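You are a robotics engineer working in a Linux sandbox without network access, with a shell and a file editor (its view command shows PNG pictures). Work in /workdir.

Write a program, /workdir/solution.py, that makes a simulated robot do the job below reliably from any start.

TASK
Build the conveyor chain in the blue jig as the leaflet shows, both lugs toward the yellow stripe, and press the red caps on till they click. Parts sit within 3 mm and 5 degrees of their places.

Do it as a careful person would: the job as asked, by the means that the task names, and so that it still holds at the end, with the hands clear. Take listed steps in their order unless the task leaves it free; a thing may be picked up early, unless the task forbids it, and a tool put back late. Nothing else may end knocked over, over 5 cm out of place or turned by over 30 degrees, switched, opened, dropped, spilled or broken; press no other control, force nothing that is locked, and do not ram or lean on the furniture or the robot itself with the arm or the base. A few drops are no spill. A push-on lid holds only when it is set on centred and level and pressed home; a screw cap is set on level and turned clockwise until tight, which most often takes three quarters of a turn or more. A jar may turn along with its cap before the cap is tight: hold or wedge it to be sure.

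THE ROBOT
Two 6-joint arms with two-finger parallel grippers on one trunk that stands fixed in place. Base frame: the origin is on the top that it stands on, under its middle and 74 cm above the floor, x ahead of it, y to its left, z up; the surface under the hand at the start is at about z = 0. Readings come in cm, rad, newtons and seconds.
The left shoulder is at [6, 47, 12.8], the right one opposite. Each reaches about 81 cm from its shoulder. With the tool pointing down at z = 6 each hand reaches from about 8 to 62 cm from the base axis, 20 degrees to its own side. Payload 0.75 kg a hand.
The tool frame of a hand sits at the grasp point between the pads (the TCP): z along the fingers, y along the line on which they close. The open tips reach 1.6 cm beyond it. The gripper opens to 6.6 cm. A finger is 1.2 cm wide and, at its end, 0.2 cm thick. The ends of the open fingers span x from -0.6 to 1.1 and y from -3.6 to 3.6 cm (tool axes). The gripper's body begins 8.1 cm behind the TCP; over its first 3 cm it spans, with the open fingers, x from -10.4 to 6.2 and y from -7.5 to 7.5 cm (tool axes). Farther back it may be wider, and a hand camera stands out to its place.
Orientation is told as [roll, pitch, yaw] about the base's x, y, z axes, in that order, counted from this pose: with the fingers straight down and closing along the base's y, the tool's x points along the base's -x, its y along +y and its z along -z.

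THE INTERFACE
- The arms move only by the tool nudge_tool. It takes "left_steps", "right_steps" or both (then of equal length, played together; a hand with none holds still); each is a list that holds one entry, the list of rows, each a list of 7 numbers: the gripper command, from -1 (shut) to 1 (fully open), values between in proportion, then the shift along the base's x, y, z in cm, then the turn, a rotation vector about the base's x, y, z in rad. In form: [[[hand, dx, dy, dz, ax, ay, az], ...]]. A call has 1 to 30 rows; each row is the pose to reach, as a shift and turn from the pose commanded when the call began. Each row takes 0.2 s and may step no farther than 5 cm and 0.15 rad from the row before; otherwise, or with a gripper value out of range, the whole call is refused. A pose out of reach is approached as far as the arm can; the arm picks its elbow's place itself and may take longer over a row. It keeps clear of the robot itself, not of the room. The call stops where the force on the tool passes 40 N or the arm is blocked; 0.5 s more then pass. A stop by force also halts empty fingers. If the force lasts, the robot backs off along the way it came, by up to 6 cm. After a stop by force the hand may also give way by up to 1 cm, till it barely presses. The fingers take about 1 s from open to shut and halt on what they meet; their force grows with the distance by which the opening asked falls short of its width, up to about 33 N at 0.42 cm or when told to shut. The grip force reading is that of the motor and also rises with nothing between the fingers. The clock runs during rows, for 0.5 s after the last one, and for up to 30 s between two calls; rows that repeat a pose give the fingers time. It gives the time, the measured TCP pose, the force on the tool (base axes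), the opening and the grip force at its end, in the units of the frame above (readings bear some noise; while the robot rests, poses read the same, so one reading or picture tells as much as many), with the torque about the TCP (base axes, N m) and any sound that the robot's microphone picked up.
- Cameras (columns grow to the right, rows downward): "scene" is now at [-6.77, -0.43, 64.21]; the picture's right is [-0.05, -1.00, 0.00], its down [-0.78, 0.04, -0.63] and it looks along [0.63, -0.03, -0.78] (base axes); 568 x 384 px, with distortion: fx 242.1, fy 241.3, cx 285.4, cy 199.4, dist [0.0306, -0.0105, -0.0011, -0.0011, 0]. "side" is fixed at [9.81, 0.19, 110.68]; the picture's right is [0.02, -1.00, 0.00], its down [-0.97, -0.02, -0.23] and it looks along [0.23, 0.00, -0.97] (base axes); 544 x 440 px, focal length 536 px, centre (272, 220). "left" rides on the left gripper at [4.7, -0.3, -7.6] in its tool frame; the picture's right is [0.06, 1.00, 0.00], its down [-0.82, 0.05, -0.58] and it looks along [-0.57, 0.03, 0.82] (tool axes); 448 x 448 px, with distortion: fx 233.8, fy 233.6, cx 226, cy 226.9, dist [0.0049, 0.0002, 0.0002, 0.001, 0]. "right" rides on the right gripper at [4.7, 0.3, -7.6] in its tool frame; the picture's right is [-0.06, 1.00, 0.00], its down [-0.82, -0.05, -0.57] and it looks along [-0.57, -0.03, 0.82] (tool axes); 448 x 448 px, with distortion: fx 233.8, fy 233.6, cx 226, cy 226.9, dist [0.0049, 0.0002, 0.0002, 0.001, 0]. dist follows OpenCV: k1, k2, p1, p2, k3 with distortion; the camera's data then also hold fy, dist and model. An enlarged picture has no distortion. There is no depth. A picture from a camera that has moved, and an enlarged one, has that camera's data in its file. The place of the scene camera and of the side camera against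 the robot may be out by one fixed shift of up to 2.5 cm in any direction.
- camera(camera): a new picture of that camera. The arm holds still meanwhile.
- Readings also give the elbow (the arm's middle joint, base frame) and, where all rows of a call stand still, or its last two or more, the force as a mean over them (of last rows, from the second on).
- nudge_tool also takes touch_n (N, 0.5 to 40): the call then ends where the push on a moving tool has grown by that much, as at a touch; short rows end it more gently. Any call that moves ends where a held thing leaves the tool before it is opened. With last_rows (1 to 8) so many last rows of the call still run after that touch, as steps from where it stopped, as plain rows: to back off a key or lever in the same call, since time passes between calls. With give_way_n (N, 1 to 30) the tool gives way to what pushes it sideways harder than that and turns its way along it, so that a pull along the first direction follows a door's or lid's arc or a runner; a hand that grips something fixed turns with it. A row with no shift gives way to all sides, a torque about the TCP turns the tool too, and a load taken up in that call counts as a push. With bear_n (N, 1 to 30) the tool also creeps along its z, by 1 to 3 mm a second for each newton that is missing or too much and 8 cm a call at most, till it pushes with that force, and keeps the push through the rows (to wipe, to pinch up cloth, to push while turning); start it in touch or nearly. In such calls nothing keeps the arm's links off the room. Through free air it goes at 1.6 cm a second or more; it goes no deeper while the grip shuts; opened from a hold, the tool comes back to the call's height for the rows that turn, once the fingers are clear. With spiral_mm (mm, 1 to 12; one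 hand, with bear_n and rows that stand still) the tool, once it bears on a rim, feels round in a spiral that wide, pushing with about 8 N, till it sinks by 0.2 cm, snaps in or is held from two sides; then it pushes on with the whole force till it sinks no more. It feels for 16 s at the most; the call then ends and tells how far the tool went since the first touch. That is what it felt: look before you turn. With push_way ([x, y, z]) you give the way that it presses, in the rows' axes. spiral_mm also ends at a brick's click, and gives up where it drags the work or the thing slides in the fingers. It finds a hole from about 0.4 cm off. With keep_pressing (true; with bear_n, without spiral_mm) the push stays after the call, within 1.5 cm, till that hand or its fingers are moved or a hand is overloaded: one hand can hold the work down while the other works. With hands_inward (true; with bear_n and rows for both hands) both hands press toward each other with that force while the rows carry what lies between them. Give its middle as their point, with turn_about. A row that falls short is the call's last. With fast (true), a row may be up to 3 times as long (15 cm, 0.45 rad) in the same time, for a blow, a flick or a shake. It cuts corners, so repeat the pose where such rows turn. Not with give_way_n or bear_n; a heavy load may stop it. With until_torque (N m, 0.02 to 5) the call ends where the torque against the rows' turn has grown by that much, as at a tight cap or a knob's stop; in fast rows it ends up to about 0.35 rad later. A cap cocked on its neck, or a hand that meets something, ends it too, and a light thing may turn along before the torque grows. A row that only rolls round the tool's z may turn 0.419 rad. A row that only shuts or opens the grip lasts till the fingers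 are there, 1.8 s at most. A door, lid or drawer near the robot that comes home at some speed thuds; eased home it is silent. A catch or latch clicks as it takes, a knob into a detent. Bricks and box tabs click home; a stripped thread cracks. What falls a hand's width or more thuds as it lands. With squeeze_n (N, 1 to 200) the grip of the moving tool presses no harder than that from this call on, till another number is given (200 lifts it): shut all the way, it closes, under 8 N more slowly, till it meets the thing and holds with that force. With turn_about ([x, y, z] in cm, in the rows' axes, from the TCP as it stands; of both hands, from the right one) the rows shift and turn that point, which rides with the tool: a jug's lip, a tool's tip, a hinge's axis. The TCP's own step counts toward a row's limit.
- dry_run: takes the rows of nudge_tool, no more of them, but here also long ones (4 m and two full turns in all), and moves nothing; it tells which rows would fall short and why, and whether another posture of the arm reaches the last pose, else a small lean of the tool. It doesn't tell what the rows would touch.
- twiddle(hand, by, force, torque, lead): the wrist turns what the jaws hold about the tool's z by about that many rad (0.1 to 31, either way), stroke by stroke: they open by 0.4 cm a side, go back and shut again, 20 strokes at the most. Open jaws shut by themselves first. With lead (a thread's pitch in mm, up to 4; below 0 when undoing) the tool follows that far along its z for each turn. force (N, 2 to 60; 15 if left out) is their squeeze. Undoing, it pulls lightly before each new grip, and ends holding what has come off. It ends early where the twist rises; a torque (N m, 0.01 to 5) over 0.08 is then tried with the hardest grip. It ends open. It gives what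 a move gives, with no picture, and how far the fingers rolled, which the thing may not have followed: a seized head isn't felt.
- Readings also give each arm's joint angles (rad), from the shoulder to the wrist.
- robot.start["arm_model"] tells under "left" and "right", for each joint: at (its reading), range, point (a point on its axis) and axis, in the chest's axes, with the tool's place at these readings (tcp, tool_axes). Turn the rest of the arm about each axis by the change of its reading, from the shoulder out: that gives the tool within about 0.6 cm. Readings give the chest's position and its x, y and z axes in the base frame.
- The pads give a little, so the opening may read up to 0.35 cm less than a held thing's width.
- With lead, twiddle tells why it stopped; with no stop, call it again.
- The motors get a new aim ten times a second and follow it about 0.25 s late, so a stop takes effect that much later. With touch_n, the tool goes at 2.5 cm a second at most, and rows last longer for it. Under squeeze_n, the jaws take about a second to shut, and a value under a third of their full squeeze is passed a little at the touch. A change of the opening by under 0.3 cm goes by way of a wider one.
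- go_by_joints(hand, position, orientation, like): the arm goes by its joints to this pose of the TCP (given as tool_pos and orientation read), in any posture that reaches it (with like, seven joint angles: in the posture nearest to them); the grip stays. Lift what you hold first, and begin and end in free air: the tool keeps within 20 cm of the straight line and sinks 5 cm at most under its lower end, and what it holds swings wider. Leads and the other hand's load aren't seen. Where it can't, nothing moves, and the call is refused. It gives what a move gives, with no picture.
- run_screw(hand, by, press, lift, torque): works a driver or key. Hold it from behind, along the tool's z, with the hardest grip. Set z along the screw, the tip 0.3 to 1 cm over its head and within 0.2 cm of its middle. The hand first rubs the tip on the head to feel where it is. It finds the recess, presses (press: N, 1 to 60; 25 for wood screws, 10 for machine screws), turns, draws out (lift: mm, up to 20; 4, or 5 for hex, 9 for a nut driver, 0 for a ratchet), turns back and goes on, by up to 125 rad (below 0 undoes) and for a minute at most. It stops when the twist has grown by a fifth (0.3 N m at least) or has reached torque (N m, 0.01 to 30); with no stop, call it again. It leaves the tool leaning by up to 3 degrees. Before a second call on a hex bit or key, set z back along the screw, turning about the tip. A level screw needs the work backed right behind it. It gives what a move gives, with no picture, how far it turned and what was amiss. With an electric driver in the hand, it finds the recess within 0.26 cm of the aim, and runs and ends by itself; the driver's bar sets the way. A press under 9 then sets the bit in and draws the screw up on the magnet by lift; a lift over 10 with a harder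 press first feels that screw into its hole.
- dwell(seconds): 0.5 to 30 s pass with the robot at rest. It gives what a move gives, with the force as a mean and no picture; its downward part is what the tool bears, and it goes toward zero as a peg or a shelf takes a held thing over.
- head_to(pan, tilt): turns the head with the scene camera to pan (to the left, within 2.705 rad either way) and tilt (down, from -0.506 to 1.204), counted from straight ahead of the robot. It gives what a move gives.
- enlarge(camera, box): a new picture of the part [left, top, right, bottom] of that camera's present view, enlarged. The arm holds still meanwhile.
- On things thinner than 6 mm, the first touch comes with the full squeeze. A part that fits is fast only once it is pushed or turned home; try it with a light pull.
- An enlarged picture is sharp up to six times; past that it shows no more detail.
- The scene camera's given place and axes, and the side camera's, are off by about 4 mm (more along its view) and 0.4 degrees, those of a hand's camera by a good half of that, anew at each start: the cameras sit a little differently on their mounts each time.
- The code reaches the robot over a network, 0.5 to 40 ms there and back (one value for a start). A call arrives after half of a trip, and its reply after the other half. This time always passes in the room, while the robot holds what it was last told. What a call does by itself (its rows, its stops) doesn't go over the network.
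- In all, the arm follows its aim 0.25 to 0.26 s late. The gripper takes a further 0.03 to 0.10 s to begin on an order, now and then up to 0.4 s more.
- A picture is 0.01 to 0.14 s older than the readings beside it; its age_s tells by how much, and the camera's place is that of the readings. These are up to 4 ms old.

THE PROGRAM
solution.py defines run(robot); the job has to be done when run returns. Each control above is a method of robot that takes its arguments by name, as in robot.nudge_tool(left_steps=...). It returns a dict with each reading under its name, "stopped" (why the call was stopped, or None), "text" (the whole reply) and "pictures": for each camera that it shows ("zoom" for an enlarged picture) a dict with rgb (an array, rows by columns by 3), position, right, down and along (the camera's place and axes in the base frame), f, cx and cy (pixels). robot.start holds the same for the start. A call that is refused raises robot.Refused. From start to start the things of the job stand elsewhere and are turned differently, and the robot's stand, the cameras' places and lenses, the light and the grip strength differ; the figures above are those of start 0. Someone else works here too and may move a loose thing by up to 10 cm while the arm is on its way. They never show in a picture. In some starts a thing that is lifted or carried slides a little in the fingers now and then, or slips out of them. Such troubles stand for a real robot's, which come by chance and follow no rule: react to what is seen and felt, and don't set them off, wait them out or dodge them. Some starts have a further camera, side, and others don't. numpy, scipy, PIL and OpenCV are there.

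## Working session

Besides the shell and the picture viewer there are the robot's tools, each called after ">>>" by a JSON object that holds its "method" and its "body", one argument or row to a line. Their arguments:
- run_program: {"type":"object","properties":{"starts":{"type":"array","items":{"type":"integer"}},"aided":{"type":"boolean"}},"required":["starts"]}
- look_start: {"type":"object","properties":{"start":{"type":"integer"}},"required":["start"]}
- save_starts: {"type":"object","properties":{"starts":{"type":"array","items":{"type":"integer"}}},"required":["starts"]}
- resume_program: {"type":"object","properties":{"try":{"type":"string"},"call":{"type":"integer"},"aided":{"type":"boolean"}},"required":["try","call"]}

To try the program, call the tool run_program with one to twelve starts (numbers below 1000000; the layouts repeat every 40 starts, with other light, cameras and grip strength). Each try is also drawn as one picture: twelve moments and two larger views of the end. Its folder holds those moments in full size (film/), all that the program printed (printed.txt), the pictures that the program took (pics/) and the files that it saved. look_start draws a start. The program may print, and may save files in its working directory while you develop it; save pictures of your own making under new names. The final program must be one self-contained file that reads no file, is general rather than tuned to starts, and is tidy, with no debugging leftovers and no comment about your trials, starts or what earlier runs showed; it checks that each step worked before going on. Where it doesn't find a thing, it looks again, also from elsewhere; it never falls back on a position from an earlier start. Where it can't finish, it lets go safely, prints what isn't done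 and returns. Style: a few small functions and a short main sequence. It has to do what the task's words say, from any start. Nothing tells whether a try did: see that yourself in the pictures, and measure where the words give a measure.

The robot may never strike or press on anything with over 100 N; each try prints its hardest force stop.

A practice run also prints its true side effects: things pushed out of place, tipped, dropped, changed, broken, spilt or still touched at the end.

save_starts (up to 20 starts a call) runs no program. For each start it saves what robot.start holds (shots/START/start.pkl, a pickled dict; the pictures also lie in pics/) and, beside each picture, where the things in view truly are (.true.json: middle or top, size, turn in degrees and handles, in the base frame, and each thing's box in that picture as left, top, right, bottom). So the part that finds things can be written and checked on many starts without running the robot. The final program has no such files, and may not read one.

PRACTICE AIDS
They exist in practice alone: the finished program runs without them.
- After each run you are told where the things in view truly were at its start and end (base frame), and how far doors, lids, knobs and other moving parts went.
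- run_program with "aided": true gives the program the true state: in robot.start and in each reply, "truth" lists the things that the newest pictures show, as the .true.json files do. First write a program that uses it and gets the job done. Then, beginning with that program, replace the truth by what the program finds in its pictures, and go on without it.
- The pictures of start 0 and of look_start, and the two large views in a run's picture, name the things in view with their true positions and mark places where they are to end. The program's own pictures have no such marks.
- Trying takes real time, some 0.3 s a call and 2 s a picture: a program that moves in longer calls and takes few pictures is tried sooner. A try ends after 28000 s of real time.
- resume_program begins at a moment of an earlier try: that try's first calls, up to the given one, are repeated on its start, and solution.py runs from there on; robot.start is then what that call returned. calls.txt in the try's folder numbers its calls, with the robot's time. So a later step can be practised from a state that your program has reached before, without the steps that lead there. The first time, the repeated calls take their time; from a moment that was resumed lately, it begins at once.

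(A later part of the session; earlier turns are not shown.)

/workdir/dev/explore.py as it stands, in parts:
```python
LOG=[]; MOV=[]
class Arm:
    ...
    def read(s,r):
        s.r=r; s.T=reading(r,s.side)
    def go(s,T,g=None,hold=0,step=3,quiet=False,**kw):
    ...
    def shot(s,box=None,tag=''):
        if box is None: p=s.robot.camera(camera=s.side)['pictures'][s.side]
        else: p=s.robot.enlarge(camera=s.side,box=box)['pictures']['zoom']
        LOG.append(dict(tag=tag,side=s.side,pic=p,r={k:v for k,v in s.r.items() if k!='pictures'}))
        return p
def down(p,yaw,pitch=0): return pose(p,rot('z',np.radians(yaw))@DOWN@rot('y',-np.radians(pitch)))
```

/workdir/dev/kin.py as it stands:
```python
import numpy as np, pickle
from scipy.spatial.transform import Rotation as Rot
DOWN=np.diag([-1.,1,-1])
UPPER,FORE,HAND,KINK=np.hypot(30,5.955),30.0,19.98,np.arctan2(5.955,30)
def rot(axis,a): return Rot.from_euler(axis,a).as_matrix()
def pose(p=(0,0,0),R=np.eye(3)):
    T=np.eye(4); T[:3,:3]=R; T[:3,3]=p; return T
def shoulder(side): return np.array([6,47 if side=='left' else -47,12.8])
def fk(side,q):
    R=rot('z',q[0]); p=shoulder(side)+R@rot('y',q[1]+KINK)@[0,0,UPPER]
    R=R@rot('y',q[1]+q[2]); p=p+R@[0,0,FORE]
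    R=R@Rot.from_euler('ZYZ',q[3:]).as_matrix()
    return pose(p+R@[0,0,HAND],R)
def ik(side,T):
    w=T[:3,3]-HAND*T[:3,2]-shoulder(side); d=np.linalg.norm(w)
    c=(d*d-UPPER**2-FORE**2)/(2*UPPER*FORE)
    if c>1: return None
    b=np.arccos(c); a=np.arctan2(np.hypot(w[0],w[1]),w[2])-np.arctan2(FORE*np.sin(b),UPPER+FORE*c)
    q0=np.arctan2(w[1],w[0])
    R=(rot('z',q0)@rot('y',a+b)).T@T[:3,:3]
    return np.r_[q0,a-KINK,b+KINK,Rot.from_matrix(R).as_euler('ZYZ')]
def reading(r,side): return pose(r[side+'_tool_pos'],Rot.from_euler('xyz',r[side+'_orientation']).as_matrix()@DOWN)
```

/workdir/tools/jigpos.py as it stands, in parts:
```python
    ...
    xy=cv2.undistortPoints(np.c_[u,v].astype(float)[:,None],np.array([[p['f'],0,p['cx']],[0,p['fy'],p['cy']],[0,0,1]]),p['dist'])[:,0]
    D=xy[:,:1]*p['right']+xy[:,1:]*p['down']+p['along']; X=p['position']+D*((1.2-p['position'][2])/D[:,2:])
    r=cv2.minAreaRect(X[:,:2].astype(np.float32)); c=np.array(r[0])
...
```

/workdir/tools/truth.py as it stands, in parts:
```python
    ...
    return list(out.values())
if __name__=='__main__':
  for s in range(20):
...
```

```bash
cd /workdir; cat dev/kin.py dev/explore.py > solution.py; cat >> solution.py <<'EOF'
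def aim(A,X,half):
    C=A.T@pose([4.7,0.3 if A.side=='right' else -0.3,-7.55],np.array([[0.06,-0.8165,-0.574],[0.998,0.05,0.034],[0,-0.575,0.818]])*([[1,1,1]]*3 if A.side=='left' else [[-1,1,1],[1,-1,-1],[1,1,1]]))
    x=np.linalg.inv(C)@np.r_[X,1]; u=226+234*x[0]/x[2]; v=227+234*x[1]/x[2]; h=max(234*half/x[2],37)
    u=np.clip(u,h,448-h); v=np.clip(v,h,448-h)
    return [int(u-h),int(v-h),int(u+h),int(v+h)]
def run(robot):
    import sys; out=sys.stdout; sys.stdout=open('out.txt','w')
    L=Arm(robot,'left'); R=Arm(robot,'right')
    R.go(down([22,-38,25],0))
    for A,name,p,yaw in ((L,'pin',[18.5,29.2,2],-36),(L,'bush',[45.9,9.6,1.4],-53),(L,'inner',[33.7,38.7,1.6],74),(R,'lug',[30.3,-27.1,1.4],94),(R,'roller',[23.8,-30.9,1],0),(R,'cap',[20.3,-9.8,0.8],0)):
        for dy,pitch in ((0,0),(-70,-20),(70,25)):
            A.go(down([p[0],p[1],9],yaw+dy,pitch),hold=2); A.shot(aim(A,p,5.5 if name not in('roller','cap') else 3.2),name)
        A.go(down([p[0],p[1],14],yaw))
    R.go(down([22,-38,25],0))
    for y in (20,10,4):
        for yaw,z in ((-90,6),(0,10),(90,6),(160,10)):
            L.go(down([36,y,z],yaw-20 if yaw>100 else yaw),hold=2); L.shot([84,20,364,300],'jig')
    L.go(down([20,20,12],0))
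    for g in (1,0.3,-0.2,-0.6,-1):
        L.go(L.C,g=g,hold=4); L.shot([124,104,324,304],'finger')
    pickle.dump((LOG,MOV),open('log.pkl','wb')); sys.stdout.close(); sys.stdout=out
EOF
```

```text
(no output)
```

>>> {"method": "run_program", "body": {
  "starts": [0]
}}

```text
start 0: the program ran to its end; ended at 118 s after 79 calls; force stops 0; side effects: none; picture: runs/005_start0/film.png
truly, at the start (base frame, cm): pin link middle [27.1, 6.5, 2.3], turned 130.0 degrees; lug plate middle [30.3, -27.1, 1.4], turned -86.0 degrees; pin link middle [18.5, 29.2, 2.3], turned 144.0 degrees; lug plate middle [55.2, -36.1, 1.4], turned -59.0 degrees; bush link middle [58.0, 30.7, 1.4], turned 152.0 degrees; inner plate middle [33.7, 38.7, 1.6], turned -106.0 degrees; bush link middle [45.9, 9.6, 1.4], turned -53.0 degrees; inner plate middle [39.5, 36.9, 1.6], turned -109.0 degrees; bush link middle [45.3, 0.7, 1.4], turned 16.0 degrees; inner plate middle [45.2, 35.1, 1.6], turned -106.0 degrees; chain roller middle [43.4, -17.3, 0.9], turned 3.0 degrees; chain roller middle [23.8, -30.9, 0.9], turned -7.0 degrees; chain roller middle [46.7, -27.5, 0.9], turned 107.0 degrees; chain roller middle [45.0, -7.8, 0.9], turned 4.0 degrees; chain roller middle [61.4, -24.6, 0.9], turned 150.0 degrees; chain roller middle [49.0, -16.4, 0.9], turned 80.0 degrees
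truly, at the end (base frame, cm): pin link middle [27.1, 6.5, 2.3], turned 130.0 degrees; lug plate middle [30.3, -27.1, 1.4], turned -86.0 degrees; pin link middle [18.5, 29.2, 2.3], turned 144.0 degrees; lug plate middle [55.2, -36.1, 1.4], turned -59.0 degrees; bush link middle [58.0, 30.7, 1.4], turned 152.0 degrees; inner plate middle [33.7, 38.7, 1.6], turned -106.0 degrees; bush link middle [45.9, 9.6, 1.4], turned -53.0 degrees; inner plate middle [39.5, 36.9, 1.6], turned -109.0 degrees; bush link middle [45.3, 0.7, 1.4], turned 16.0 degrees; inner plate middle [45.2, 35.1, 1.6], turned -106.0 degrees; chain roller middle [43.4, -17.3, 0.9], turned 3.0 degrees; chain roller middle [23.8, -30.9, 0.9], turned -7.0 degrees; chain roller middle [46.7, -27.5, 0.9], turned 107.0 degrees; chain roller middle [45.0, -7.8, 0.9], turned 4.0 degrees; chain roller middle [61.4, -24.6, 0.9], turned 150.0 degrees; chain roller middle [49.0, -16.4, 0.9], turned 80.0 degrees
```

```bash
cd /workdir; cat > tools/lm.py <<'EOF'
import sys,pickle,numpy as np,cv2
def grid(ims,out,cols=3,scale=1,labels=None):
    ims=[cv2.resize(np.ascontiguousarray(i),None,fx=scale,fy=scale,interpolation=cv2.INTER_AREA if scale<1 else cv2.INTER_CUBIC) for i in ims]
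    h=max(i.shape[0] for i in ims); w=max(i.shape[1] for i in ims); rows=(len(ims)+cols-1)//cols
    M=np.zeros((h*rows,w*cols,3),np.uint8)
    for k,i in enumerate(ims):
        if labels: cv2.putText(i,str(labels[k]),(2,12),0,0.42,(255,255,0))
        M[k//cols*h:k//cols*h+i.shape[0],k%cols*w:k%cols*w+i.shape[1]]=i
    cv2.imwrite(out,M[...,::-1])
if __name__=='__main__':
    L=pickle.load(open(sys.argv[1],'rb'))[0]; idx=eval(sys.argv[2])
    grid([L[i]['pic']['rgb'] for i in idx],'view/a.png',int(sys.argv[3]),float(sys.argv[4]),[f"{i} {L[i]['tag']}" for i in idx])
EOF
grep -v "None \[\]" runs/005_start0/out.txt; python3 tools/lm.py runs/005_start0/log.pkl "range(18)" 6 0.7
```

```text
left 98.8 cmd [36. 20. 10.] err [-0.42  0.45 -1.24] [-6.000e+00  3.200e+01 -1.000e+00  1.600e+01  2.700e+01 -6.161e+03] F [0.0, -0.1, -4.1] 6.59 None ['left hand out of reach, approached as far as the arm can: row 7 (row 7: joint 6 at its end (1 is at the shoulder); short by 0.6 cm and 0.122 rad)']
left 99.8 cmd [36. 10.  6.] err [-0.3  10.36  2.85] [  152.  -242.   284.    12.    11. -3739.] F [-0.8, 0.9, -3.1] 6.59 None ['left hand out of reach, approached as far as the arm can: row 1 (row 1: joint 6 at its end (1 is at the shoulder); short by 0.7 cm and 0.122 rad)']
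left 100.5 cmd [36. 10. 10.] err [-0.27 10.36 -1.07] [  154.  -202.   354.    10.  -100. -2167.] F [0.0, -0.6, -2.7] 6.59 None ['left hand out of reach, approached as far as the arm can: row 1 (row 1: joint 6 at its end (1 is at the shoulder); short by 0.3 cm and 0.122 rad)']
left 101.3 cmd [36. 10.  6.] err [-0.23 10.42  2.91] [ 156. -243.  284.    9.   11. -601.] F [-0.5, 0.0, -2.6] 6.59 None ['left hand out of reach, approached as far as the arm can: row 1 (row 1: joint 6 at its end (1 is at the shoulder); short by 0.3 cm and 0.122 rad)']
left 102.1 cmd [36. 10. 10.] err [-0.14 10.5  -1.07] [ 1.61e+02 -2.02e+02  3.53e+02  5.00e+00 -1.00e+02 -6.01e+03] F [-0.1, -0.6, -3.6] 6.59 None ['left hand out of reach, approached as far as the arm can: row 1 (row 1: joint 6 at its end (1 is at the shoulder); short by 0.6 cm and 0.122 rad)']
left 102.8 cmd [36.  4.  6.] err [-0.13 16.5   2.95] [  234.  -413.   578.     5.  -113. -3669.] F [-0.2, 0.7, -3.2] 6.59 None ['left hand out of reach, approached as far as the arm can: row 1 (row 1: joint 6 at its end (1 is at the shoulder); short by 0.5 cm and 0.122 rad)']
left 103.8 cmd [36.  4. 10.] err [-0.08 16.53 -1.  ] [ 2.370e+02 -3.850e+02  6.620e+02  1.000e+00 -2.260e+02 -2.101e+03] F [0.5, -0.9, -2.2] 6.59 None ['left hand out of reach, approached as far as the arm can: row 1 (row 1: joint 6 at its end (1 is at the shoulder); short by 0.3 cm and 0.122 rad)']
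left 104.6 cmd [36.  4.  6.] err [ 0.05 16.66  3.01] [ 244. -413.  576.   -5. -112. -529.] F [-0.1, 0.1, -2.0] 6.59 None ['left hand out of reach, approached as far as the arm can: row 1 (row 1: joint 6 at its end (1 is at the shoulder); short by 0.3 cm and 0.122 rad)']
left 105.3 cmd [36.  4. 10.] err [ 0.1  16.7  -0.98] [  247.  -386.   662.    -8.  -227. -5939.] F [1.0, -1.1, -3.1] 6.59 None ['left hand out of reach, approached as far as the arm can: row 1 (row 1: joint 6 at its end (1 is at the shoulder); short by 0.5 cm and 0.122 rad)']
```

View /workdir/view/a.png

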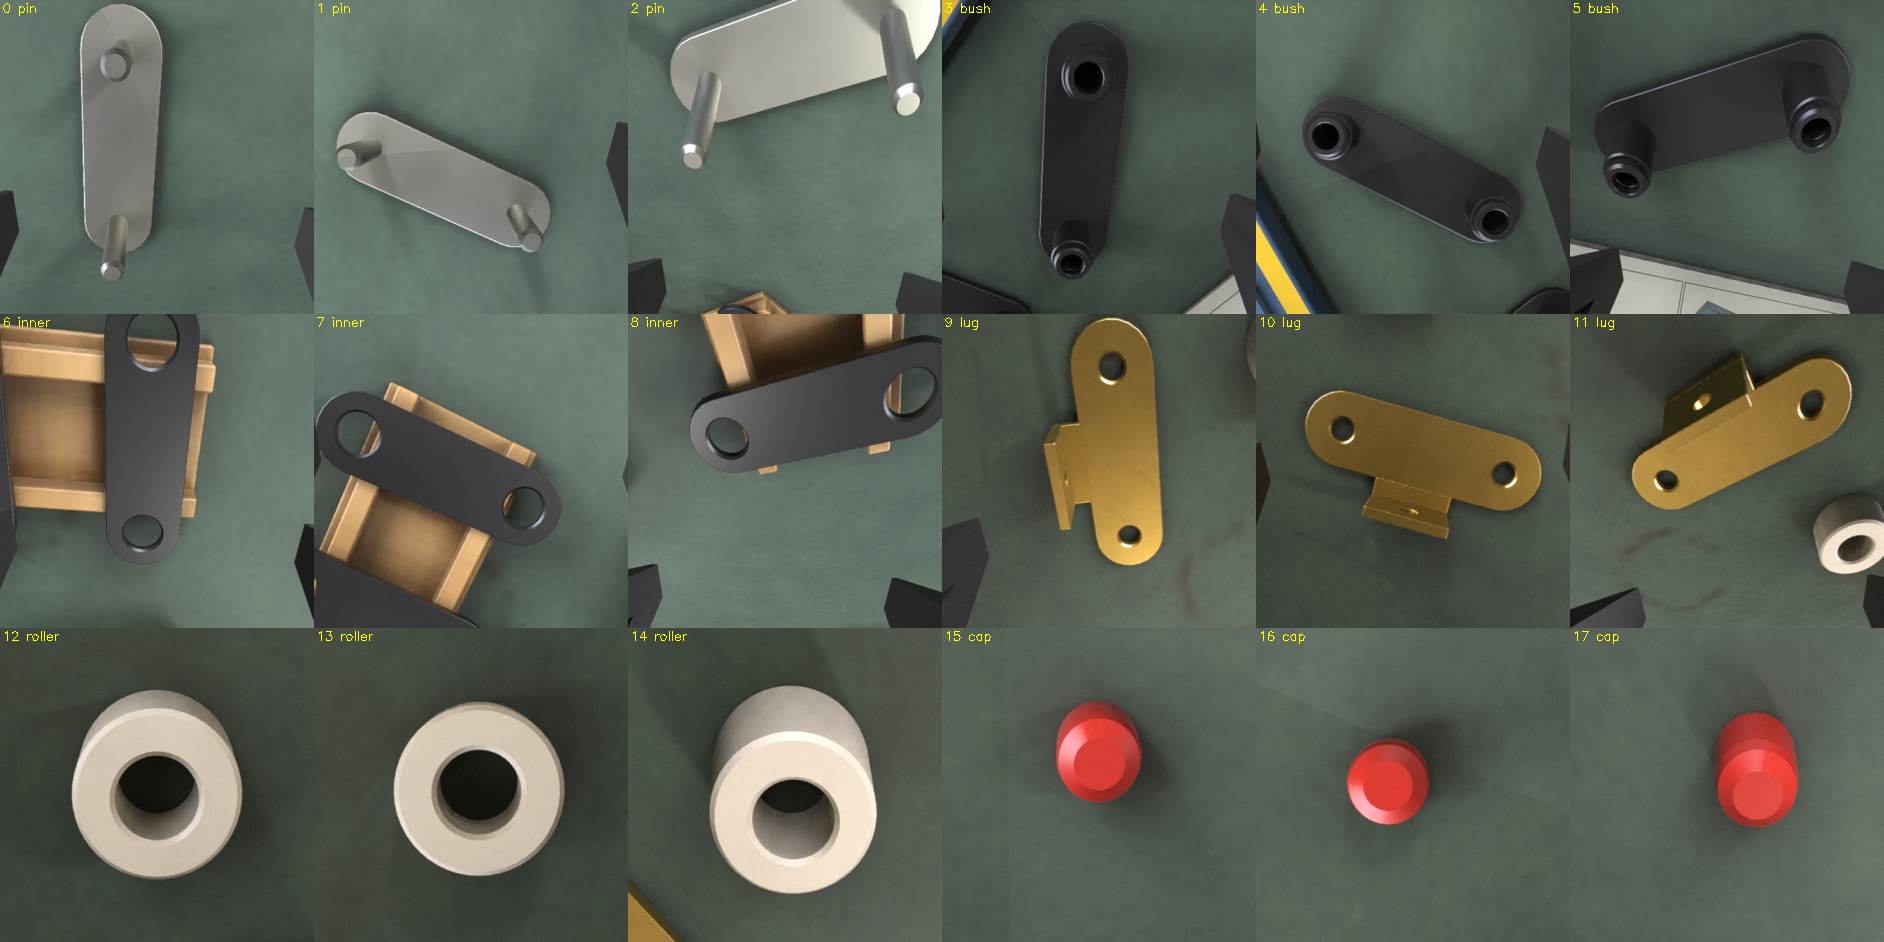

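```bash
cd /workdir
cat > dev/vis.py <<'EOF'
import cv2
def inv(T): return np.linalg.inv(T)
def apply(T,P): return np.asarray(P)@T[:3,:3].T+T[:3,3]
def twist(x): return pose(x[:3],Rot.from_rotvec(x[3:]).as_matrix())
def untwist(T): return np.r_[T[:3,3],Rot.from_matrix(T[:3,:3]).as_rotvec()]
class View:
    def __init__(s,pic):
        s.f=pic['f']; s.c=np.array([pic['cx'],pic['cy']])-0.5; s.rgb=pic['rgb']
        if 'dist' in pic:
            K=lambda fy:np.array([[s.f,0,s.c[0]],[0,fy,s.c[1]],[0,0,1]])
            s.rgb=cv2.undistort(s.rgb,K(pic['fy']),np.array(pic['dist']),None,K(s.f))
        s.pose=pose(pic['position'],Rot.from_matrix(np.c_[pic['right'],pic['down'],pic['along']]).as_matrix())
        s.log=np.log(cv2.GaussianBlur(s.rgb.astype(np.float32),(0,0),0.8)+60)
    def project(s,P): return s.f*P[...,:2]/np.maximum(P[...,2:],0.1)+s.c
    def sample(s,uv,img=None):
        return cv2.remap(s.log if img is None else img,uv.astype(np.float32),None,cv2.INTER_LINEAR,borderMode=cv2.BORDER_REPLICATE)
    def edges(s,uv,n,reach):
        k=np.arange(-reach-2,reach+3.); t=n[:,::-1]*[1,-1]
        pr=sum(s.sample(uv[:,None]+k[:,None]*n[:,None]+a*t[:,None]) for a in (-2,0,2))/3
        g=np.linalg.norm(pr[:,2:]-pr[:,:-2],axis=2)
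        a,b,c=g[:,:-2],g[:,1:-1],g[:,2:]
        peak=(b>a)&(b>=c)
        return k[2:-2]+np.where(peak,0.5*(a-c)/np.minimum(a-2*b+c,-1e-9),0), peak*b**2/(b**2+0.05**2)
def line(a,b,n=None):
    a,b=np.array(a,float),np.array(b,float); n=n or 12
    t=(np.arange(n)[:,None]+0.5)/n
    return np.c_[a+t*(b-a),np.tile((b-a)/np.linalg.norm(b-a),(n,1))]
def arc(x,r,z,a0=0,a1=2*np.pi,n=32):
    a=a0+(a1-a0)*(np.arange(n)+0.5)/n; c,s=np.cos(a),np.sin(a)
    return np.c_[x+r*c,r*s,z+0*a,-s,c,0*a]
def oval(h,r,z): return np.vstack([arc(h,r,z,-np.pi/2,np.pi/2,20),arc(-h,r,z,np.pi/2,1.5*np.pi,20),line((-h,r,z),(h,r,z),20),line((-h,-r,z),(h,-r,z),20)])
def rect(x0,x1,y0,y1,z,nx=12,ny=8): return np.vstack([line((x0,y,z),(x1,y,z),nx) for y in (y0,y1)]+[line((x,y0,z),(x,y1,z),ny) for x in (x0,x1)])
class Shape:
    def __init__(s,edges,posts,solids): s.E=np.vstack(edges); s.posts=posts; s.solids=list(solids)+[(x,0,0,0,r,z0,z1) for x,r,z0,z1 in posts]
    def all(s,eye):
        E=[s.E]
        for x,r,z0,z1 in s.posts:
            d=eye[:2]-[x,0]
            for sg in (-1,1):
                a=np.arctan2(d[1],d[0])+sg*np.arccos(min(1,r/np.hypot(*d))); p=(x+r*np.cos(a),r*np.sin(a))
                E.append(line((*p,z0),(*p,z1),10))
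        return np.vstack(E)
    def hides(s,P,eye,margin=-0.03):
        out=np.zeros(len(P),bool); slope=(eye[:2]-P[:,:2])/(eye[2]-P[:,2:])
        for x,y,hx,hy,r,z0,z1 in s.solids:
            lo,hi=np.maximum(z0-P[:,2:],0),z1+margin-P[:,2:]; p=P[:,:2]-[x,y]
            near=-(p*slope).sum(1,keepdims=True)/((slope**2).sum(1,keepdims=True)+1e-9)
            for h in (np.clip(near,lo,hi),*(lo+(hi-lo)*k for k in (0,.1,.25,.5,.75,1))):
                d=np.abs(p+slope*h)-[hx,hy]
                out|=(hi[:,0]>lo[:,0])&(np.hypot(*np.maximum(d,0).T)+np.minimum(d.max(1),0)<r+margin)
        return out
def draw(view,shape,T,img=None,col=(0,255,0),k=2):
    if img is None: img=cv2.resize(view.rgb,None,fx=k,fy=k,interpolation=cv2.INTER_CUBIC)
    eye=inv(T)[:3,3]; E=shape.all(eye); E=E[~shape.hides(E[:,:3],eye)]
    for u,v in (view.project(apply(T,E[:,:3]))+0.5)*k-0.5:
        if 0<u<img.shape[1]-1 and 0<v<img.shape[0]-1: cv2.circle(img,(int(u*16),int(v*16)),12,col,-1,cv2.LINE_AA,4)
    return img
EOF
cat > dev/measure.py <<'EOF'
exec(open('/workdir/dev/kin.py').read()); exec(open('/workdir/dev/vis.py').read())
import sys; sys.path.insert(0,'/workdir/tools'); from lm import grid
np.set_printoptions(suppress=True,linewidth=200,precision=3)
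def visible(v,sh,T):
    eye=inv(T)[:3,3]; E=sh.all(eye); P=apply(T,E[:,:3]); uv=v.project(P); t=v.project(apply(T,E[:,:3]+0.01*E[:,3:]))-uv
    ok=~sh.hides(E[:,:3],eye)&(uv>4).all(1)&(uv<np.array(v.rgb.shape[1::-1])-4).all(1)&(P[:,2]>1)
    if hasattr(v,'mask'): ok&=v.sample(uv[None],v.mask)[0]==0
    n=t[:,::-1]*[1,-1]/np.linalg.norm(t,axis=1)[:,None]
    return ok,uv,n
def coarse(v,sh,T,span=60,turns=(-6,-3,0,3,6),scales=(0.94,1,1.06)):
    sm=cv2.GaussianBlur(cv2.resize(v.log,None,fx=1/3,fy=1/3,interpolation=cv2.INTER_AREA),(0,0),0.7)
    gx,gy=cv2.Sobel(sm,-1,1,0)/4,cv2.Sobel(sm,-1,0,1)/4
    xx,yy,xy=(gx*gx).sum(2),(gy*gy).sum(2),(gx*gy).sum(2)
    F=np.dstack([xx-yy,2*xy])/(xx+yy+0.06**2)[...,None]; s=span//3; F=np.pad(F,((s+2,s+2),(s+2,s+2),(0,0)))
    best=(-1,)
    for a in turns:
      for k in scales:
        T1=T@pose(R=rot('z',np.radians(a))); T1[:3,3]*=k
        ok,uv,n=visible(v,sh,T1); uv=np.round((uv[ok]-1)/3).astype(int)+2; n=n[ok]
        S=sum(F[y:y+2*s+1,x:x+2*s+1]@[a*a-b*b,2*a*b] for (x,y),(a,b) in zip(uv,n))/len(uv)
        j,i=np.unravel_index(S.argmax(),S.shape)
        if S.max()>best[0]:
            m=(uv.mean(0)-2)*3+1; a0=np.r_[(m-v.c)/v.f,1]; a1=np.r_[(m+3*np.array([i-s,j-s])-v.c)/v.f,1]
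            best=(S.max(),pose(R=Rot.align_vectors([a1],[a0])[0].as_matrix())@T1)
    return best
def bundle(views,Ts,make,par,fixed=(),sig=(6,5,4,3,2.5,2,1.5,1.2,1,1),pw=3):
    names=[k for k in par if k not in fixed]; par=dict(par); p0=dict(par); Ts=list(Ts); T0=list(Ts)
    for sg in sig:
      for it in range(2):
        sh=make(**par); shs=[make(**{**par,k:par[k]+1e-3}) for k in names]
        N=len(names)+6*len(views); H=np.zeros((N,N)); b=np.zeros(N); st=[]
        for i,(v,T) in enumerate(zip(views,Ts)):
            ok,uv,n=visible(v,sh,T); uv,n=uv[ok],n[ok]; eye=inv(T)[:3,3]; P=sh.all(eye)[ok,:3]
            off,e=v.edges(uv,n,int(2.5*sg)+1); w=e*np.exp(-off**2/2/sg**2); W=w.sum(1); r=(w*off).sum(1)/(W+1e-9); W=W/(W+0.2)
            J=[((v.project(apply(T,s.all(eye)[ok,:3]))-uv)*n).sum(1)/1e-3 for s in shs]
            J+=[((v.project(apply(T@twist(d),P))-uv)*n).sum(1)/1e-4 for d in np.eye(6)*1e-4]
            J=np.array(J).T; ix=np.r_[np.arange(len(names)),len(names)+6*i+np.arange(6)].astype(int)
            H[np.ix_(ix,ix)]+=J.T@(J*W[:,None])/sg**2; b[ix]+=J.T@(W*r)/sg**2; st.append((W.mean(),np.sqrt((W*r*r).sum()/W.sum())))
            k=np.array([1,1,1,2000,2000,2000]); H[ix[-6:],ix[-6:]]+=k; b[ix[-6:]]+=k*untwist(inv(T)@T0[i])
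        for j,k in enumerate(names): H[j,j]+=pw**2*sg**2; b[j]+=pw**2*sg**2*(p0[k]-par[k])
        x=np.linalg.solve(H,b)*1.3
        for j,k in enumerate(names): par[k]+=x[j]
        Ts=[T@twist(x[len(names)+6*i:][:6]) for i,T in enumerate(Ts)]
    return par,Ts,np.array(st)
def jig(L=20.75,W=3.6,H=1.5,P=0.4,SL=18.2,S0=2.75,S1=3.55,E0=11,E1=18.1,PW=2.1,C=1.6,R0=4.4,R1=8.2,RW=1.65,RI=1.45,RZ=0.15,px=15.75,pr=0.4,ph=3.9,pt=0.25,pc=0.15,bx=19.6,br=0.8,bh=0.15):
    e=[rect(-L,L,-W,W,H,80,16),rect(-L,L,-W,W,0,80,16),rect(-SL,SL,S0,S1,H,80,3),rect(-C,C,-PW,PW,H+P)]; so=[(0,0,L,W,0,0,H),(0,0,C,PW,0,0,H+P)]; po=[]
    for s in (-1,1):
        e+=[rect(s*E0,s*E1,-PW,PW,H+P),arc(s*px,pt,ph+pc,n=12),arc(s*px,pr,ph,n=12),arc(s*bx,br,H+bh,n=16),line((s*E1,-PW,H),(s*E1,PW,H))]; po.append((s*px,pr,H+P,ph)); so+=[(s*(E0+E1)/2,0,(E1-E0)/2,PW,0,0,H+P),(s*bx,0,0,0,0.65,0,H+0.6)]
        for t in (-1,1):
            for a,b in ((C,R0),(E0,R1)):
                e+=[line((s*a,t*y,z),(s*b,t*y,z),8) for y,z in ((PW,H+P),(RW,H+P),(RI,H+RZ),(PW,H))]+[line((s*b,t*RW,H+P),(s*b,t*PW,H+P),3)]
                so.append((s*(a+b)/2,t*(PW+RW)/2,abs(a-b)/2,(PW-RW)/2,0,0,H+P))
            e.append(line((s*E0,t*PW,H),(s*E1,t*PW,H)))
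    return Shape(e,po,so)
def defaults(f): return dict(zip(f.__code__.co_varnames,f.__defaults__))
def pin(h=3.15,r=1.4,t=0.4,pr=0.4,ph=4.35,pt=0.25,H=4.5,hp=3.15):
    return Shape([oval(h,r,t),oval(h,r,0)]+[arc(s*hp,q,z,n=24) for s in (-1,1) for q,z in ((pt,H),(pr,ph))],[(s*hp,pr,t,ph) for s in (-1,1)],[(0,0,h,0,r,0,t)]+[(s*hp,0,0,0,pt,t,H) for s in (-1,1)])
def bush(h=3.15,r=1.4,t=0.4,br=0.8,bh=2.25,nr=0.7,nh=2.55,ir=0.45,iz=2.6,tr=0.55,H=2.7):
    return Shape([oval(h,r,t),oval(h,r,0)]+[arc(s*h,q,z,n=24) for s in (-1,1) for q,z in ((br,bh),(nr,nh),(ir,iz),(tr,H))],[(s*h,br,t,bh) for s in (-1,1)],[(0,0,h,0,r,0,t)]+[(s*h,0,0,0,nr,t,nh) for s in (-1,1)])
def inner(h=3.15,r=1.4,t=0.4,ir=0.75,iz=0.3,cr=0.82):
    return Shape([oval(h,r,t),oval(h,r,0)]+[arc(s*h,q,z) for s in (-1,1) for q,z in ((cr,t),(ir,iz))],[],[(0,0,h,0,r,0,0.15)])
def lug(h=3.15,r=1.4,t=0.4,cr=0.5,lx=1.5,l0=2.0,l1=2.4,H=2.7):
    o=np.vstack([oval(h,r,t),oval(h,r,0)]); k=np.vstack([oval(3.15,1.4,0)]*2); o=o[~((abs(k[:,0])<1.55)&(k[:,1]>0))]
    return Shape([o,rect(-lx,lx,l0,l1,H,12,3),line((-lx,l1,0),(lx,l1,0))]+[e for s in (-1,1) for e in (arc(s*h,cr,t),line((s*lx,l0,t),(s*lx,l0,H)),line((s*lx,l1,0),(s*lx,l1,H)),line((s*lx,r,t),(s*lx,l0,t),3))],[],[(0,0,h,0,r,0,t),(0,(l0+l1)/2,lx,(l1-l0)/2,0,0,H),(0,l1/2,lx,l1/2,0,0,t)])
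def roller(r=1.7,H=1.85,tr=1.6,c=0.1,ir=0.85,ic=0.1,it=0.95,b=0.1):
    return Shape([arc(0,r,b),arc(0,r,H-c),arc(0,tr,H),arc(0,it,H),arc(0,ir,H-ic)],[(0,r,b,H-0.15)],[])
def cap(r=0.8,H=1.4,tr=0.5,c=0.2,b=0.05):
    return Shape([arc(0,r,b),arc(0,r,H-c),arc(0,tr,H)],[(0,r,b,H-c)],[(0,0,0,0,tr,0,H)])
if __name__=='__main__':
    L=pickle.load(open('runs/005_start0/log.pkl','rb'))[0]; ims=[]
    for make,p,yaw,fixed in ((pin,[18.5,29.2,0],144,['hp']),(bush,[45.9,9.6,0],-53,['h']),(inner,[33.7,38.7,1.4],74,['h']),(lug,[30,-27.1,0],-86,['h']),(roller,[23.8,-30.9,0],0,['r','b']),(cap,[20.3,-9.8,0],0,['r','b'])):
        V=[View(l['pic']) for l in L if l['tag']==make.__name__]; W=pose(p,rot('z',np.radians(yaw)))
        Ts=[coarse(v,make(),inv(v.pose)@W,120)[1] for v in V]
        _,Ts,_=bundle(V,Ts,make,defaults(make),defaults(make),sig=(6,5,4,3))
        par,Ts,st=bundle(V,Ts,make,defaults(make),fixed,sig=(4,3,3,2.5,2,2,1.5,1.5,1.2,1,1))
        print(make.__name__,{k:round(float(x),3) for k,x in par.items()})
        for v,T,s in zip(V,Ts,st):
            X=v.pose@T; print('   ',X[:3,3]-p,np.degrees(untwist(X@inv(W))[3:]),s)
        ims.append(draw(V[2],make(**par),Ts[2]))
    grid(ims,'view/a.png',3,0.65)
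EOF
time python3 dev/measure.py
```

```text
pin {'h': 3.202, 'r': 1.462, 't': 0.001, 'pr': 0.406, 'ph': 4.454, 'pt': 0.284, 'H': 4.676, 'hp': 3.15}
    [-0.677 -1.443 -0.094] [-4.03  -0.734 -0.483] [0.804 0.307]
    [-1.344 -1.163 -0.376] [-3.583  2.139 -0.639] [0.745 0.53 ]
    [-0.927 -0.684 -1.263] [-1.044  0.881 -1.893] [0.511 0.91 ]
bush {'h': 3.15, 'r': 1.375, 't': 0.436, 'br': 0.781, 'bh': 2.408, 'nr': 0.682, 'nh': 2.643, 'ir': 0.427, 'iz': 2.713, 'tr': 0.601, 'H': 2.753}
    [-0.276 -0.911  0.142] [-2.772 -0.032 -2.011] [0.753 0.475]
    [-0.391 -0.649 -0.18 ] [-2.036  0.616 -2.77 ] [0.766 0.475]
    [-0.609 -0.665 -0.132] [-2.045  0.973 -2.285] [0.774 0.431]
inner {'h': 3.15, 'r': 1.398, 't': 0.339, 'ir': 0.747, 'iz': 0.296, 'cr': 0.748}
    [ 0.077 -0.981  0.14 ] [-2.483 -0.273 -0.97 ] [0.766 0.692]
    [ 0.097 -1.087 -0.024] [-3.521 -5.058 -0.65 ] [0.75  0.699]
    [-0.184 -1.137 -0.277] [-4.648 -2.053 -0.935] [0.75  0.689]
lug {'h': 3.15, 'r': 1.408, 't': 0.258, 'cr': 0.427, 'lx': 1.486, 'l0': 2.024, 'l1': 2.405, 'H': 2.763}
    [-0.555  0.04  -0.337] [1.207 0.795 2.117] [0.806 0.505]
    [-0.378  0.104 -0.257] [ 1.295 -0.108  1.895] [0.8   0.458]
    [-0.721  0.092 -0.038] [1.494 1.746 1.981] [0.731 0.65 ]
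roller {'r': 1.7, 'H': 1.904, 'tr': 1.595, 'c': 0.112, 'ir': 0.835, 'ic': 0.106, 'it': 0.942, 'b': 0.1}
    [-0.001 -0.066 -0.279] [0.176 0.658 5.916] [0.795 0.191]
    [ 0.056  0.005 -0.249] [ 0.535  0.033 -2.984] [0.784 0.283]
    [ 0.     0.308 -0.183] [ 0.504 -0.023 -5.772] [0.773 0.379]
cap {'r': 0.8, 'H': 1.419, 'tr': 0.493, 'c': 0.176, 'b': 0.05}
    [-0.747 -0.084  0.016] [-1.176  3.467  6.005] [0.737 0.63 ]
    [-0.716 -0.175 -0.083] [-3.429  3.96  -3.213] [0.767 0.589]
    [-0.688 -0.155  0.155] [-3.065  1.496  4.238] [0.752 0.716]
real	0m2.969s
user	0m2.964s
sys	0m0.128s
```

View /workdir/view/a.png

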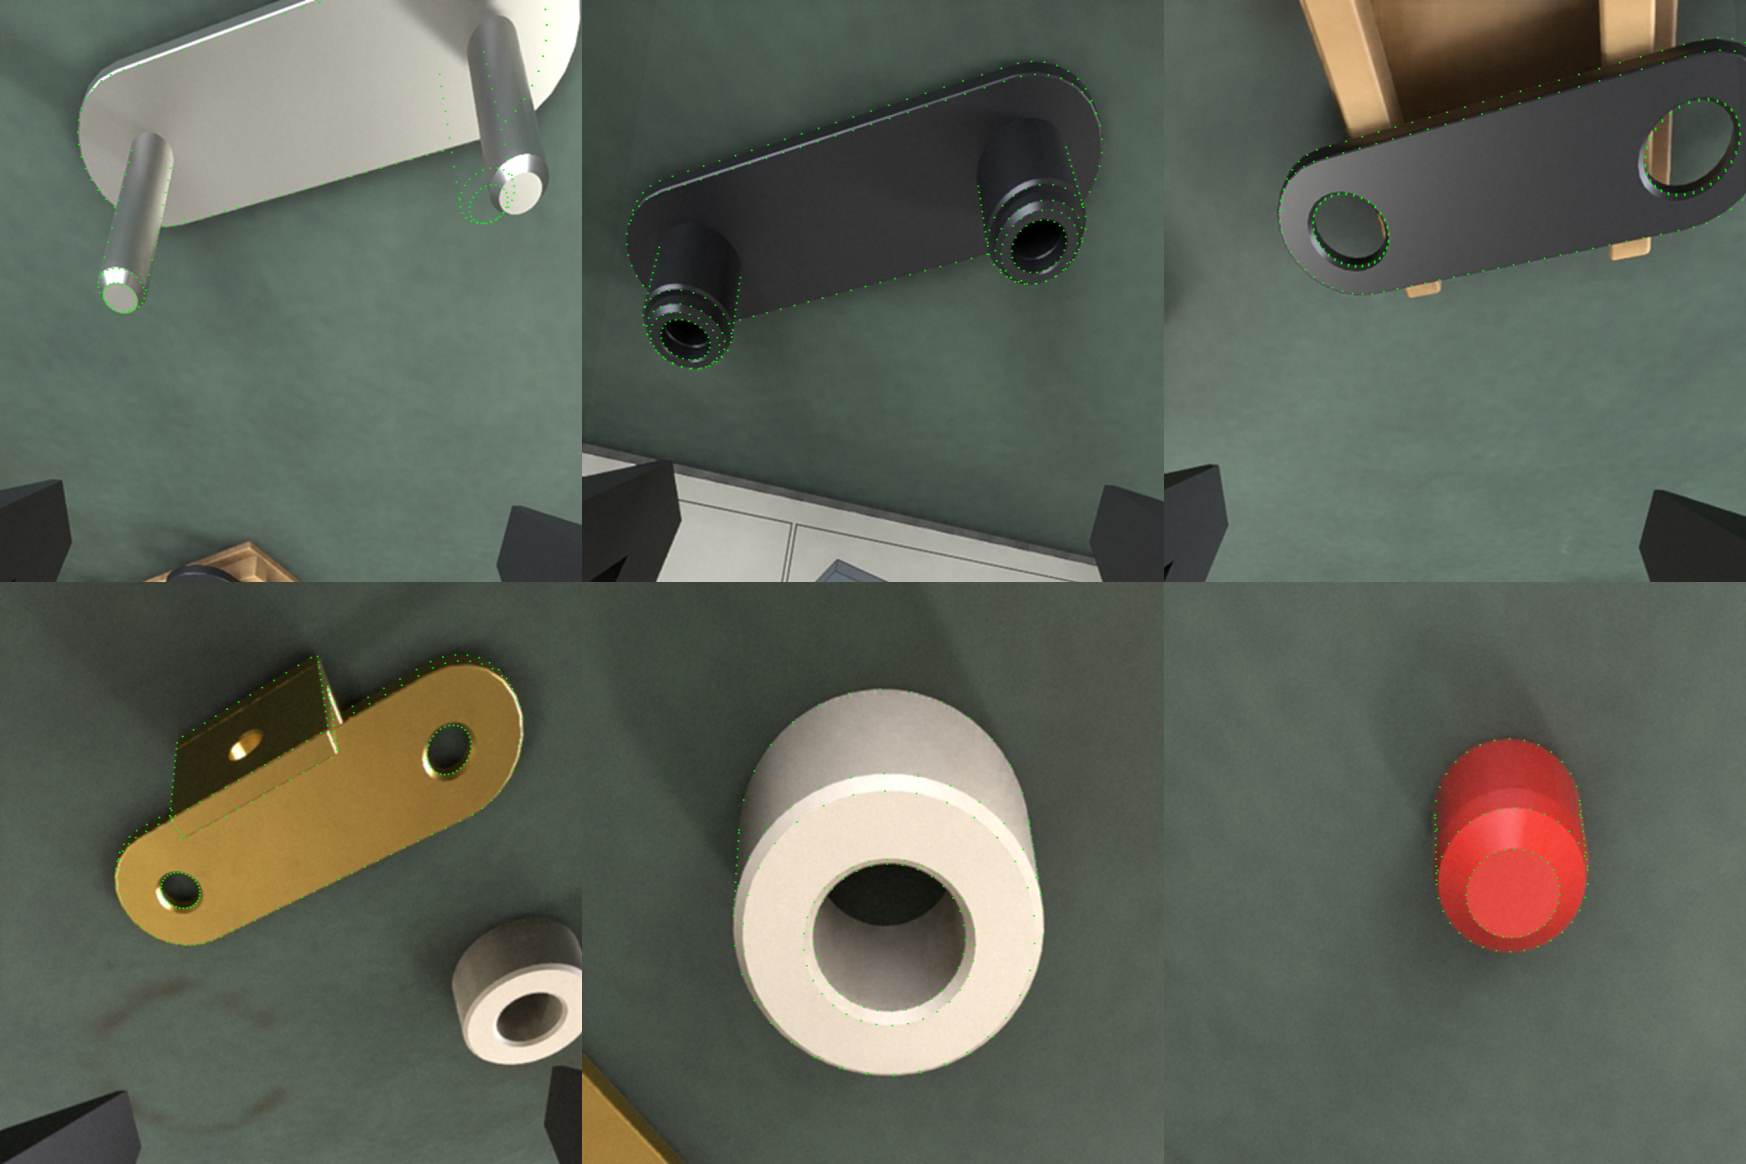

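```bash
cd /workdir; cat > dev/mjig.py <<'EOF'
__name__='x'; exec(open('/workdir/dev/measure.py').read())
import json
def load(f):
    p=json.load(open(f+'.json')); p['rgb']=cv2.imread(f+'.png')[...,::-1].copy(); return p
W=pose([37.2,4.4,0],rot('z',-np.pi/2))
V=[View(load(f'runs/002_start0/pics/0{i}_zoom')) for i in (11,12,13,16,17)]
def fmask(v):
    m=np.zeros(v.rgb.shape[:2],np.uint8)
    for poly in ([(0,190),(150,163),(153,195),(55,448),(0,448)],[(297,172),(448,212),(448,448),(375,448),(294,205)]):
        cv2.fillPoly(m,[np.int32((np.array(poly)-[226,227])/233.8*v.f+v.c)],1)
    v.mask=m; return v
V+=[fmask(View(l['pic'])) for l in pickle.load(open('runs/005_start0/log.pkl','rb'))[0] if l['tag']=='jig'][:4]
L3=pickle.load(open('runs/003_start0/log.pkl','rb'))
V+=[fmask(View(L3[i]['pic'])) for i in (2,8,14,16)]
Ts=[coarse(v,jig(),inv(v.pose)@W,60,turns=(-3,-1.5,0,1.5,3),scales=(0.94,0.97,1,1.03,1.06))[1] for v in V]
par,Ts,st=bundle(V,Ts,jig,defaults(jig),['px'],sig=(8,8,6,6,5,5,4,3,3,2.5,2,2,1.5,1.5,1.2,1,1),pw=1)
print({k:round(float(x),3) for k,x in par.items()})
for v,T,s in zip(V,Ts,st):
    X=v.pose@T; print('   ',X[:3,3],np.degrees(untwist(X@inv(W))[3:]),s)
grid([draw(V[i],jig(**par),Ts[i]) for i in (1,6)],'view/a.png',2,0.9)
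EOF
time python3 dev/mjig.py
```

```text
{'L': 20.45, 'W': 3.633, 'H': 1.269, 'P': 0.396, 'SL': 18.038, 'S0': 2.747, 'S1': 3.62, 'E0': 10.934, 'E1': 17.944, 'PW': 2.15, 'C': 1.66, 'R0': 4.561, 'R1': 8.036, 'RW': 1.481, 'RI': 1.431, 'RZ': 0.127, 'px': 15.75, 'pr': 0.347, 'ph': 3.846, 'pt': 0.347, 'pc': 0.01, 'bx': 19.285, 'br': 0.679, 'bh': 0.134}
    [36.197  4.034  2.051] [ 0.691 -0.572 -0.436] [0.75  0.428]
    [36.097  3.994  2.175] [ 0.563 -0.593 -0.495] [0.779 0.578]
    [36.4    4.022  1.78 ] [ 0.372 -1.068 -0.671] [0.775 0.563]
    [36.904  3.931  2.198] [ 0.733 -0.075  0.241] [0.774 0.455]
    [36.891  3.942  2.265] [ 0.277 -0.29   0.104] [0.78  0.458]
    [35.878  3.226  0.99 ] [-2.388  0.683 -0.835] [0.741 0.637]
    [35.811  2.878  1.083] [-2.555 -0.141 -0.86 ] [0.752 0.62 ]
    [35.968  3.082  1.03 ] [-2.915  1.384 -0.849] [0.728 0.639]
    [35.871  3.027  0.963] [-3.252  1.94  -0.976] [0.738 0.658]
    [35.971  2.98   0.239] [-3.23   1.156 -1.642] [0.768 0.432]
    [35.779  2.981  0.904] [-3.576 -0.281 -1.17 ] [0.731 0.568]
    [35.936  2.96   0.617] [-2.795  1.031 -1.203] [0.777 0.49 ]
    [36.184  2.946 -0.007] [-2.955  1.056 -1.875] [0.77  0.497]
real	0m11.780s
user	0m11.753s
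sys	0m0.164s
```

View /workdir/view/a.png

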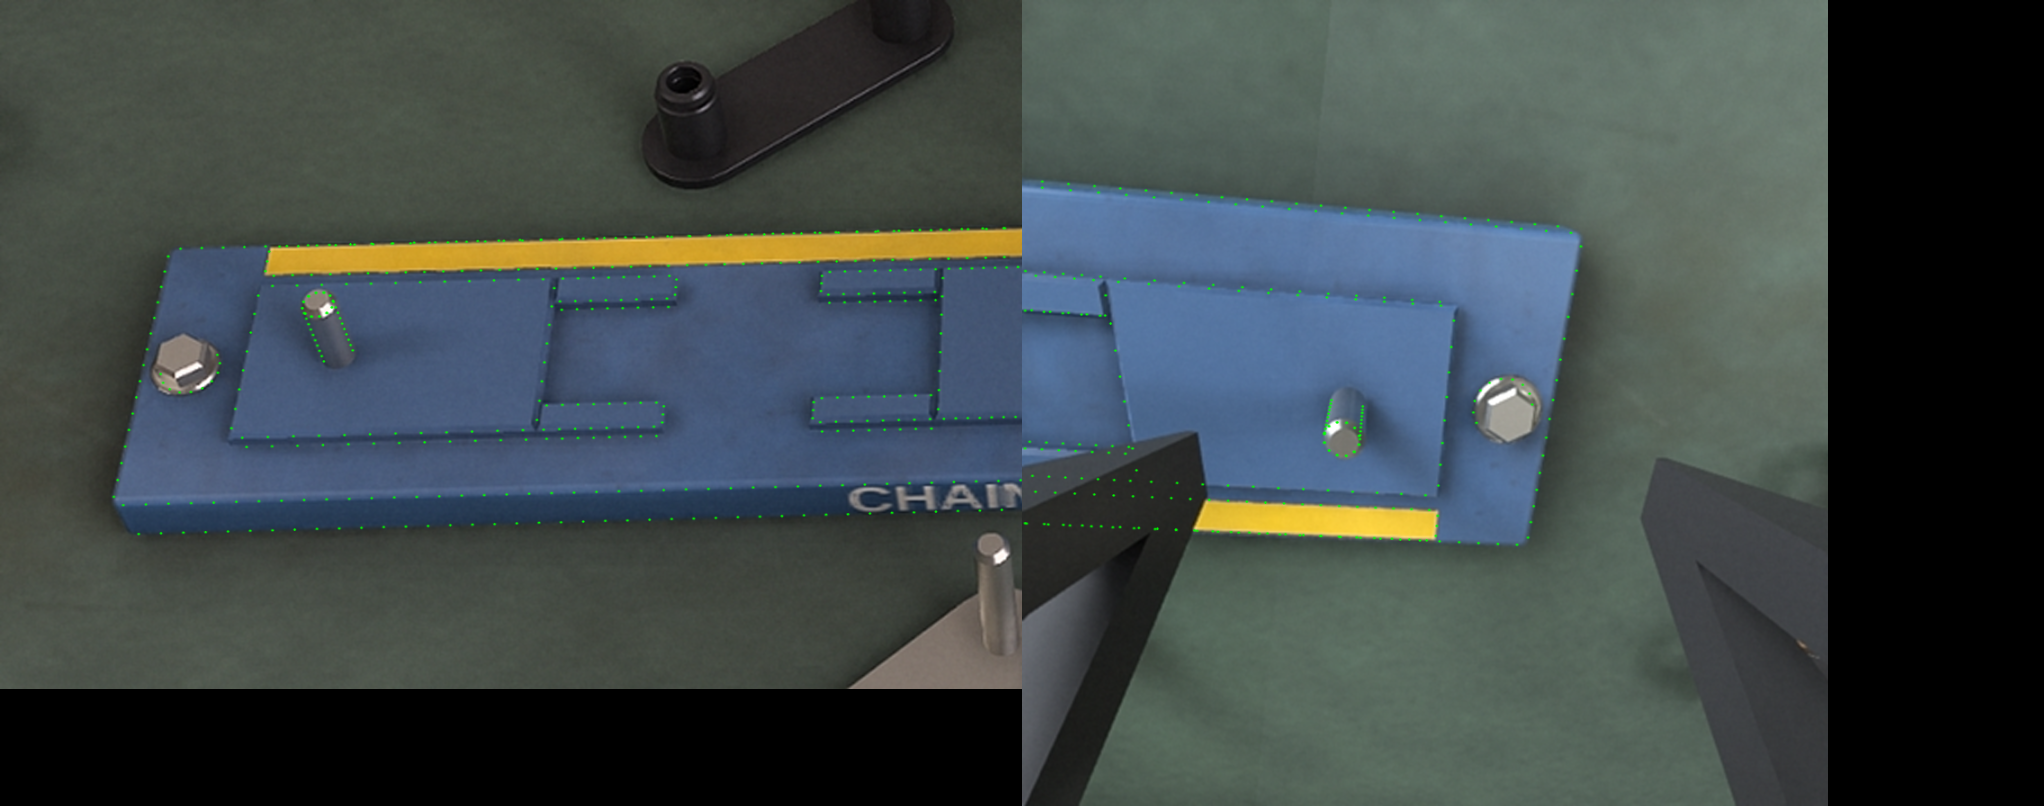

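```bash
cd /workdir; cat >> dev/explore.py <<'EOF'
def mount(side):
    k=1 if side=='left' else -1
    return pose([4.7,-0.3*k,-7.55],Rot.from_matrix([[0.06*k,-0.8165,-0.574],[0.998,0.05*k,0.034*k],[0,-0.575,0.818]]).as_matrix())
def aim(A,X,half):
    x=np.linalg.inv(A.T@mount(A.side))@np.r_[X,1]; u=226+234*x[0]/x[2]; v=227+234*x[1]/x[2]; h=np.clip(234*half/x[2],37,223)
    u=np.clip(u,h,448-h); v=np.clip(v,h,448-h)
    return [int(u-h),int(v-h),int(u+h),int(v+h)]
def travel(A,T,hold=1):
    q0,q1=ik(A.side,A.C),ik(A.side,T); p0=A.C[:3,3].copy()
    if abs(q1-q0).max()>1.5:
        M=fk(A.side,(q0+q1)/2); M[:3,3]=(p0+T[:3,3])/2; A.go(M)
    return A.go(T,hold=hold)
def main(f):
    def run(robot):
        import sys; out=sys.stdout; sys.stdout=open('out.txt','w')
        try: f(robot)
        finally: pickle.dump((LOG,MOV),open('log.pkl','wb')); sys.stdout.close(); sys.stdout=out
    return run
EOF
cat dev/kin.py dev/explore.py > solution.py; cat >> solution.py <<'EOF'
@main
def run(robot):
    L=Arm(robot,'left'); R=Arm(robot,'right'); rng=np.random.default_rng(1)
    for A,B,sg in ((L,R,1),(R,L,-1)):
        travel(B,down([22,-sg*38,25],0)); n=0
        while n<26:
            p=np.array([rng.uniform(15,44),sg*rng.uniform(-8,35),rng.uniform(8,14)])
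            T=down(p,rng.uniform(-180,180),rng.uniform(-25,30)); q=ik(A.side,T)
            if q is None or q[2]<0.75 or abs(q[5])>2.7 or np.hypot(*p[:2])<22: continue
            J=np.array([[37,y,1,1] for y in np.linspace(-16,24,21)])@np.linalg.inv(T@mount(A.side)).T
            uv=234*J[:,:2]/J[:,2:3]; ok=(J[:,2]>0)&(abs(uv)<200).all(1)&((uv[:,1]<-50)|(abs(uv[:,0])<75+0.25*uv[:,1]))
            if ok.sum()<9: continue
            n+=1; travel(A,T,2); A.read(robot.dwell(seconds=0.5)); A.shot(None,'jig')
EOF
```

```text
(no output)
```

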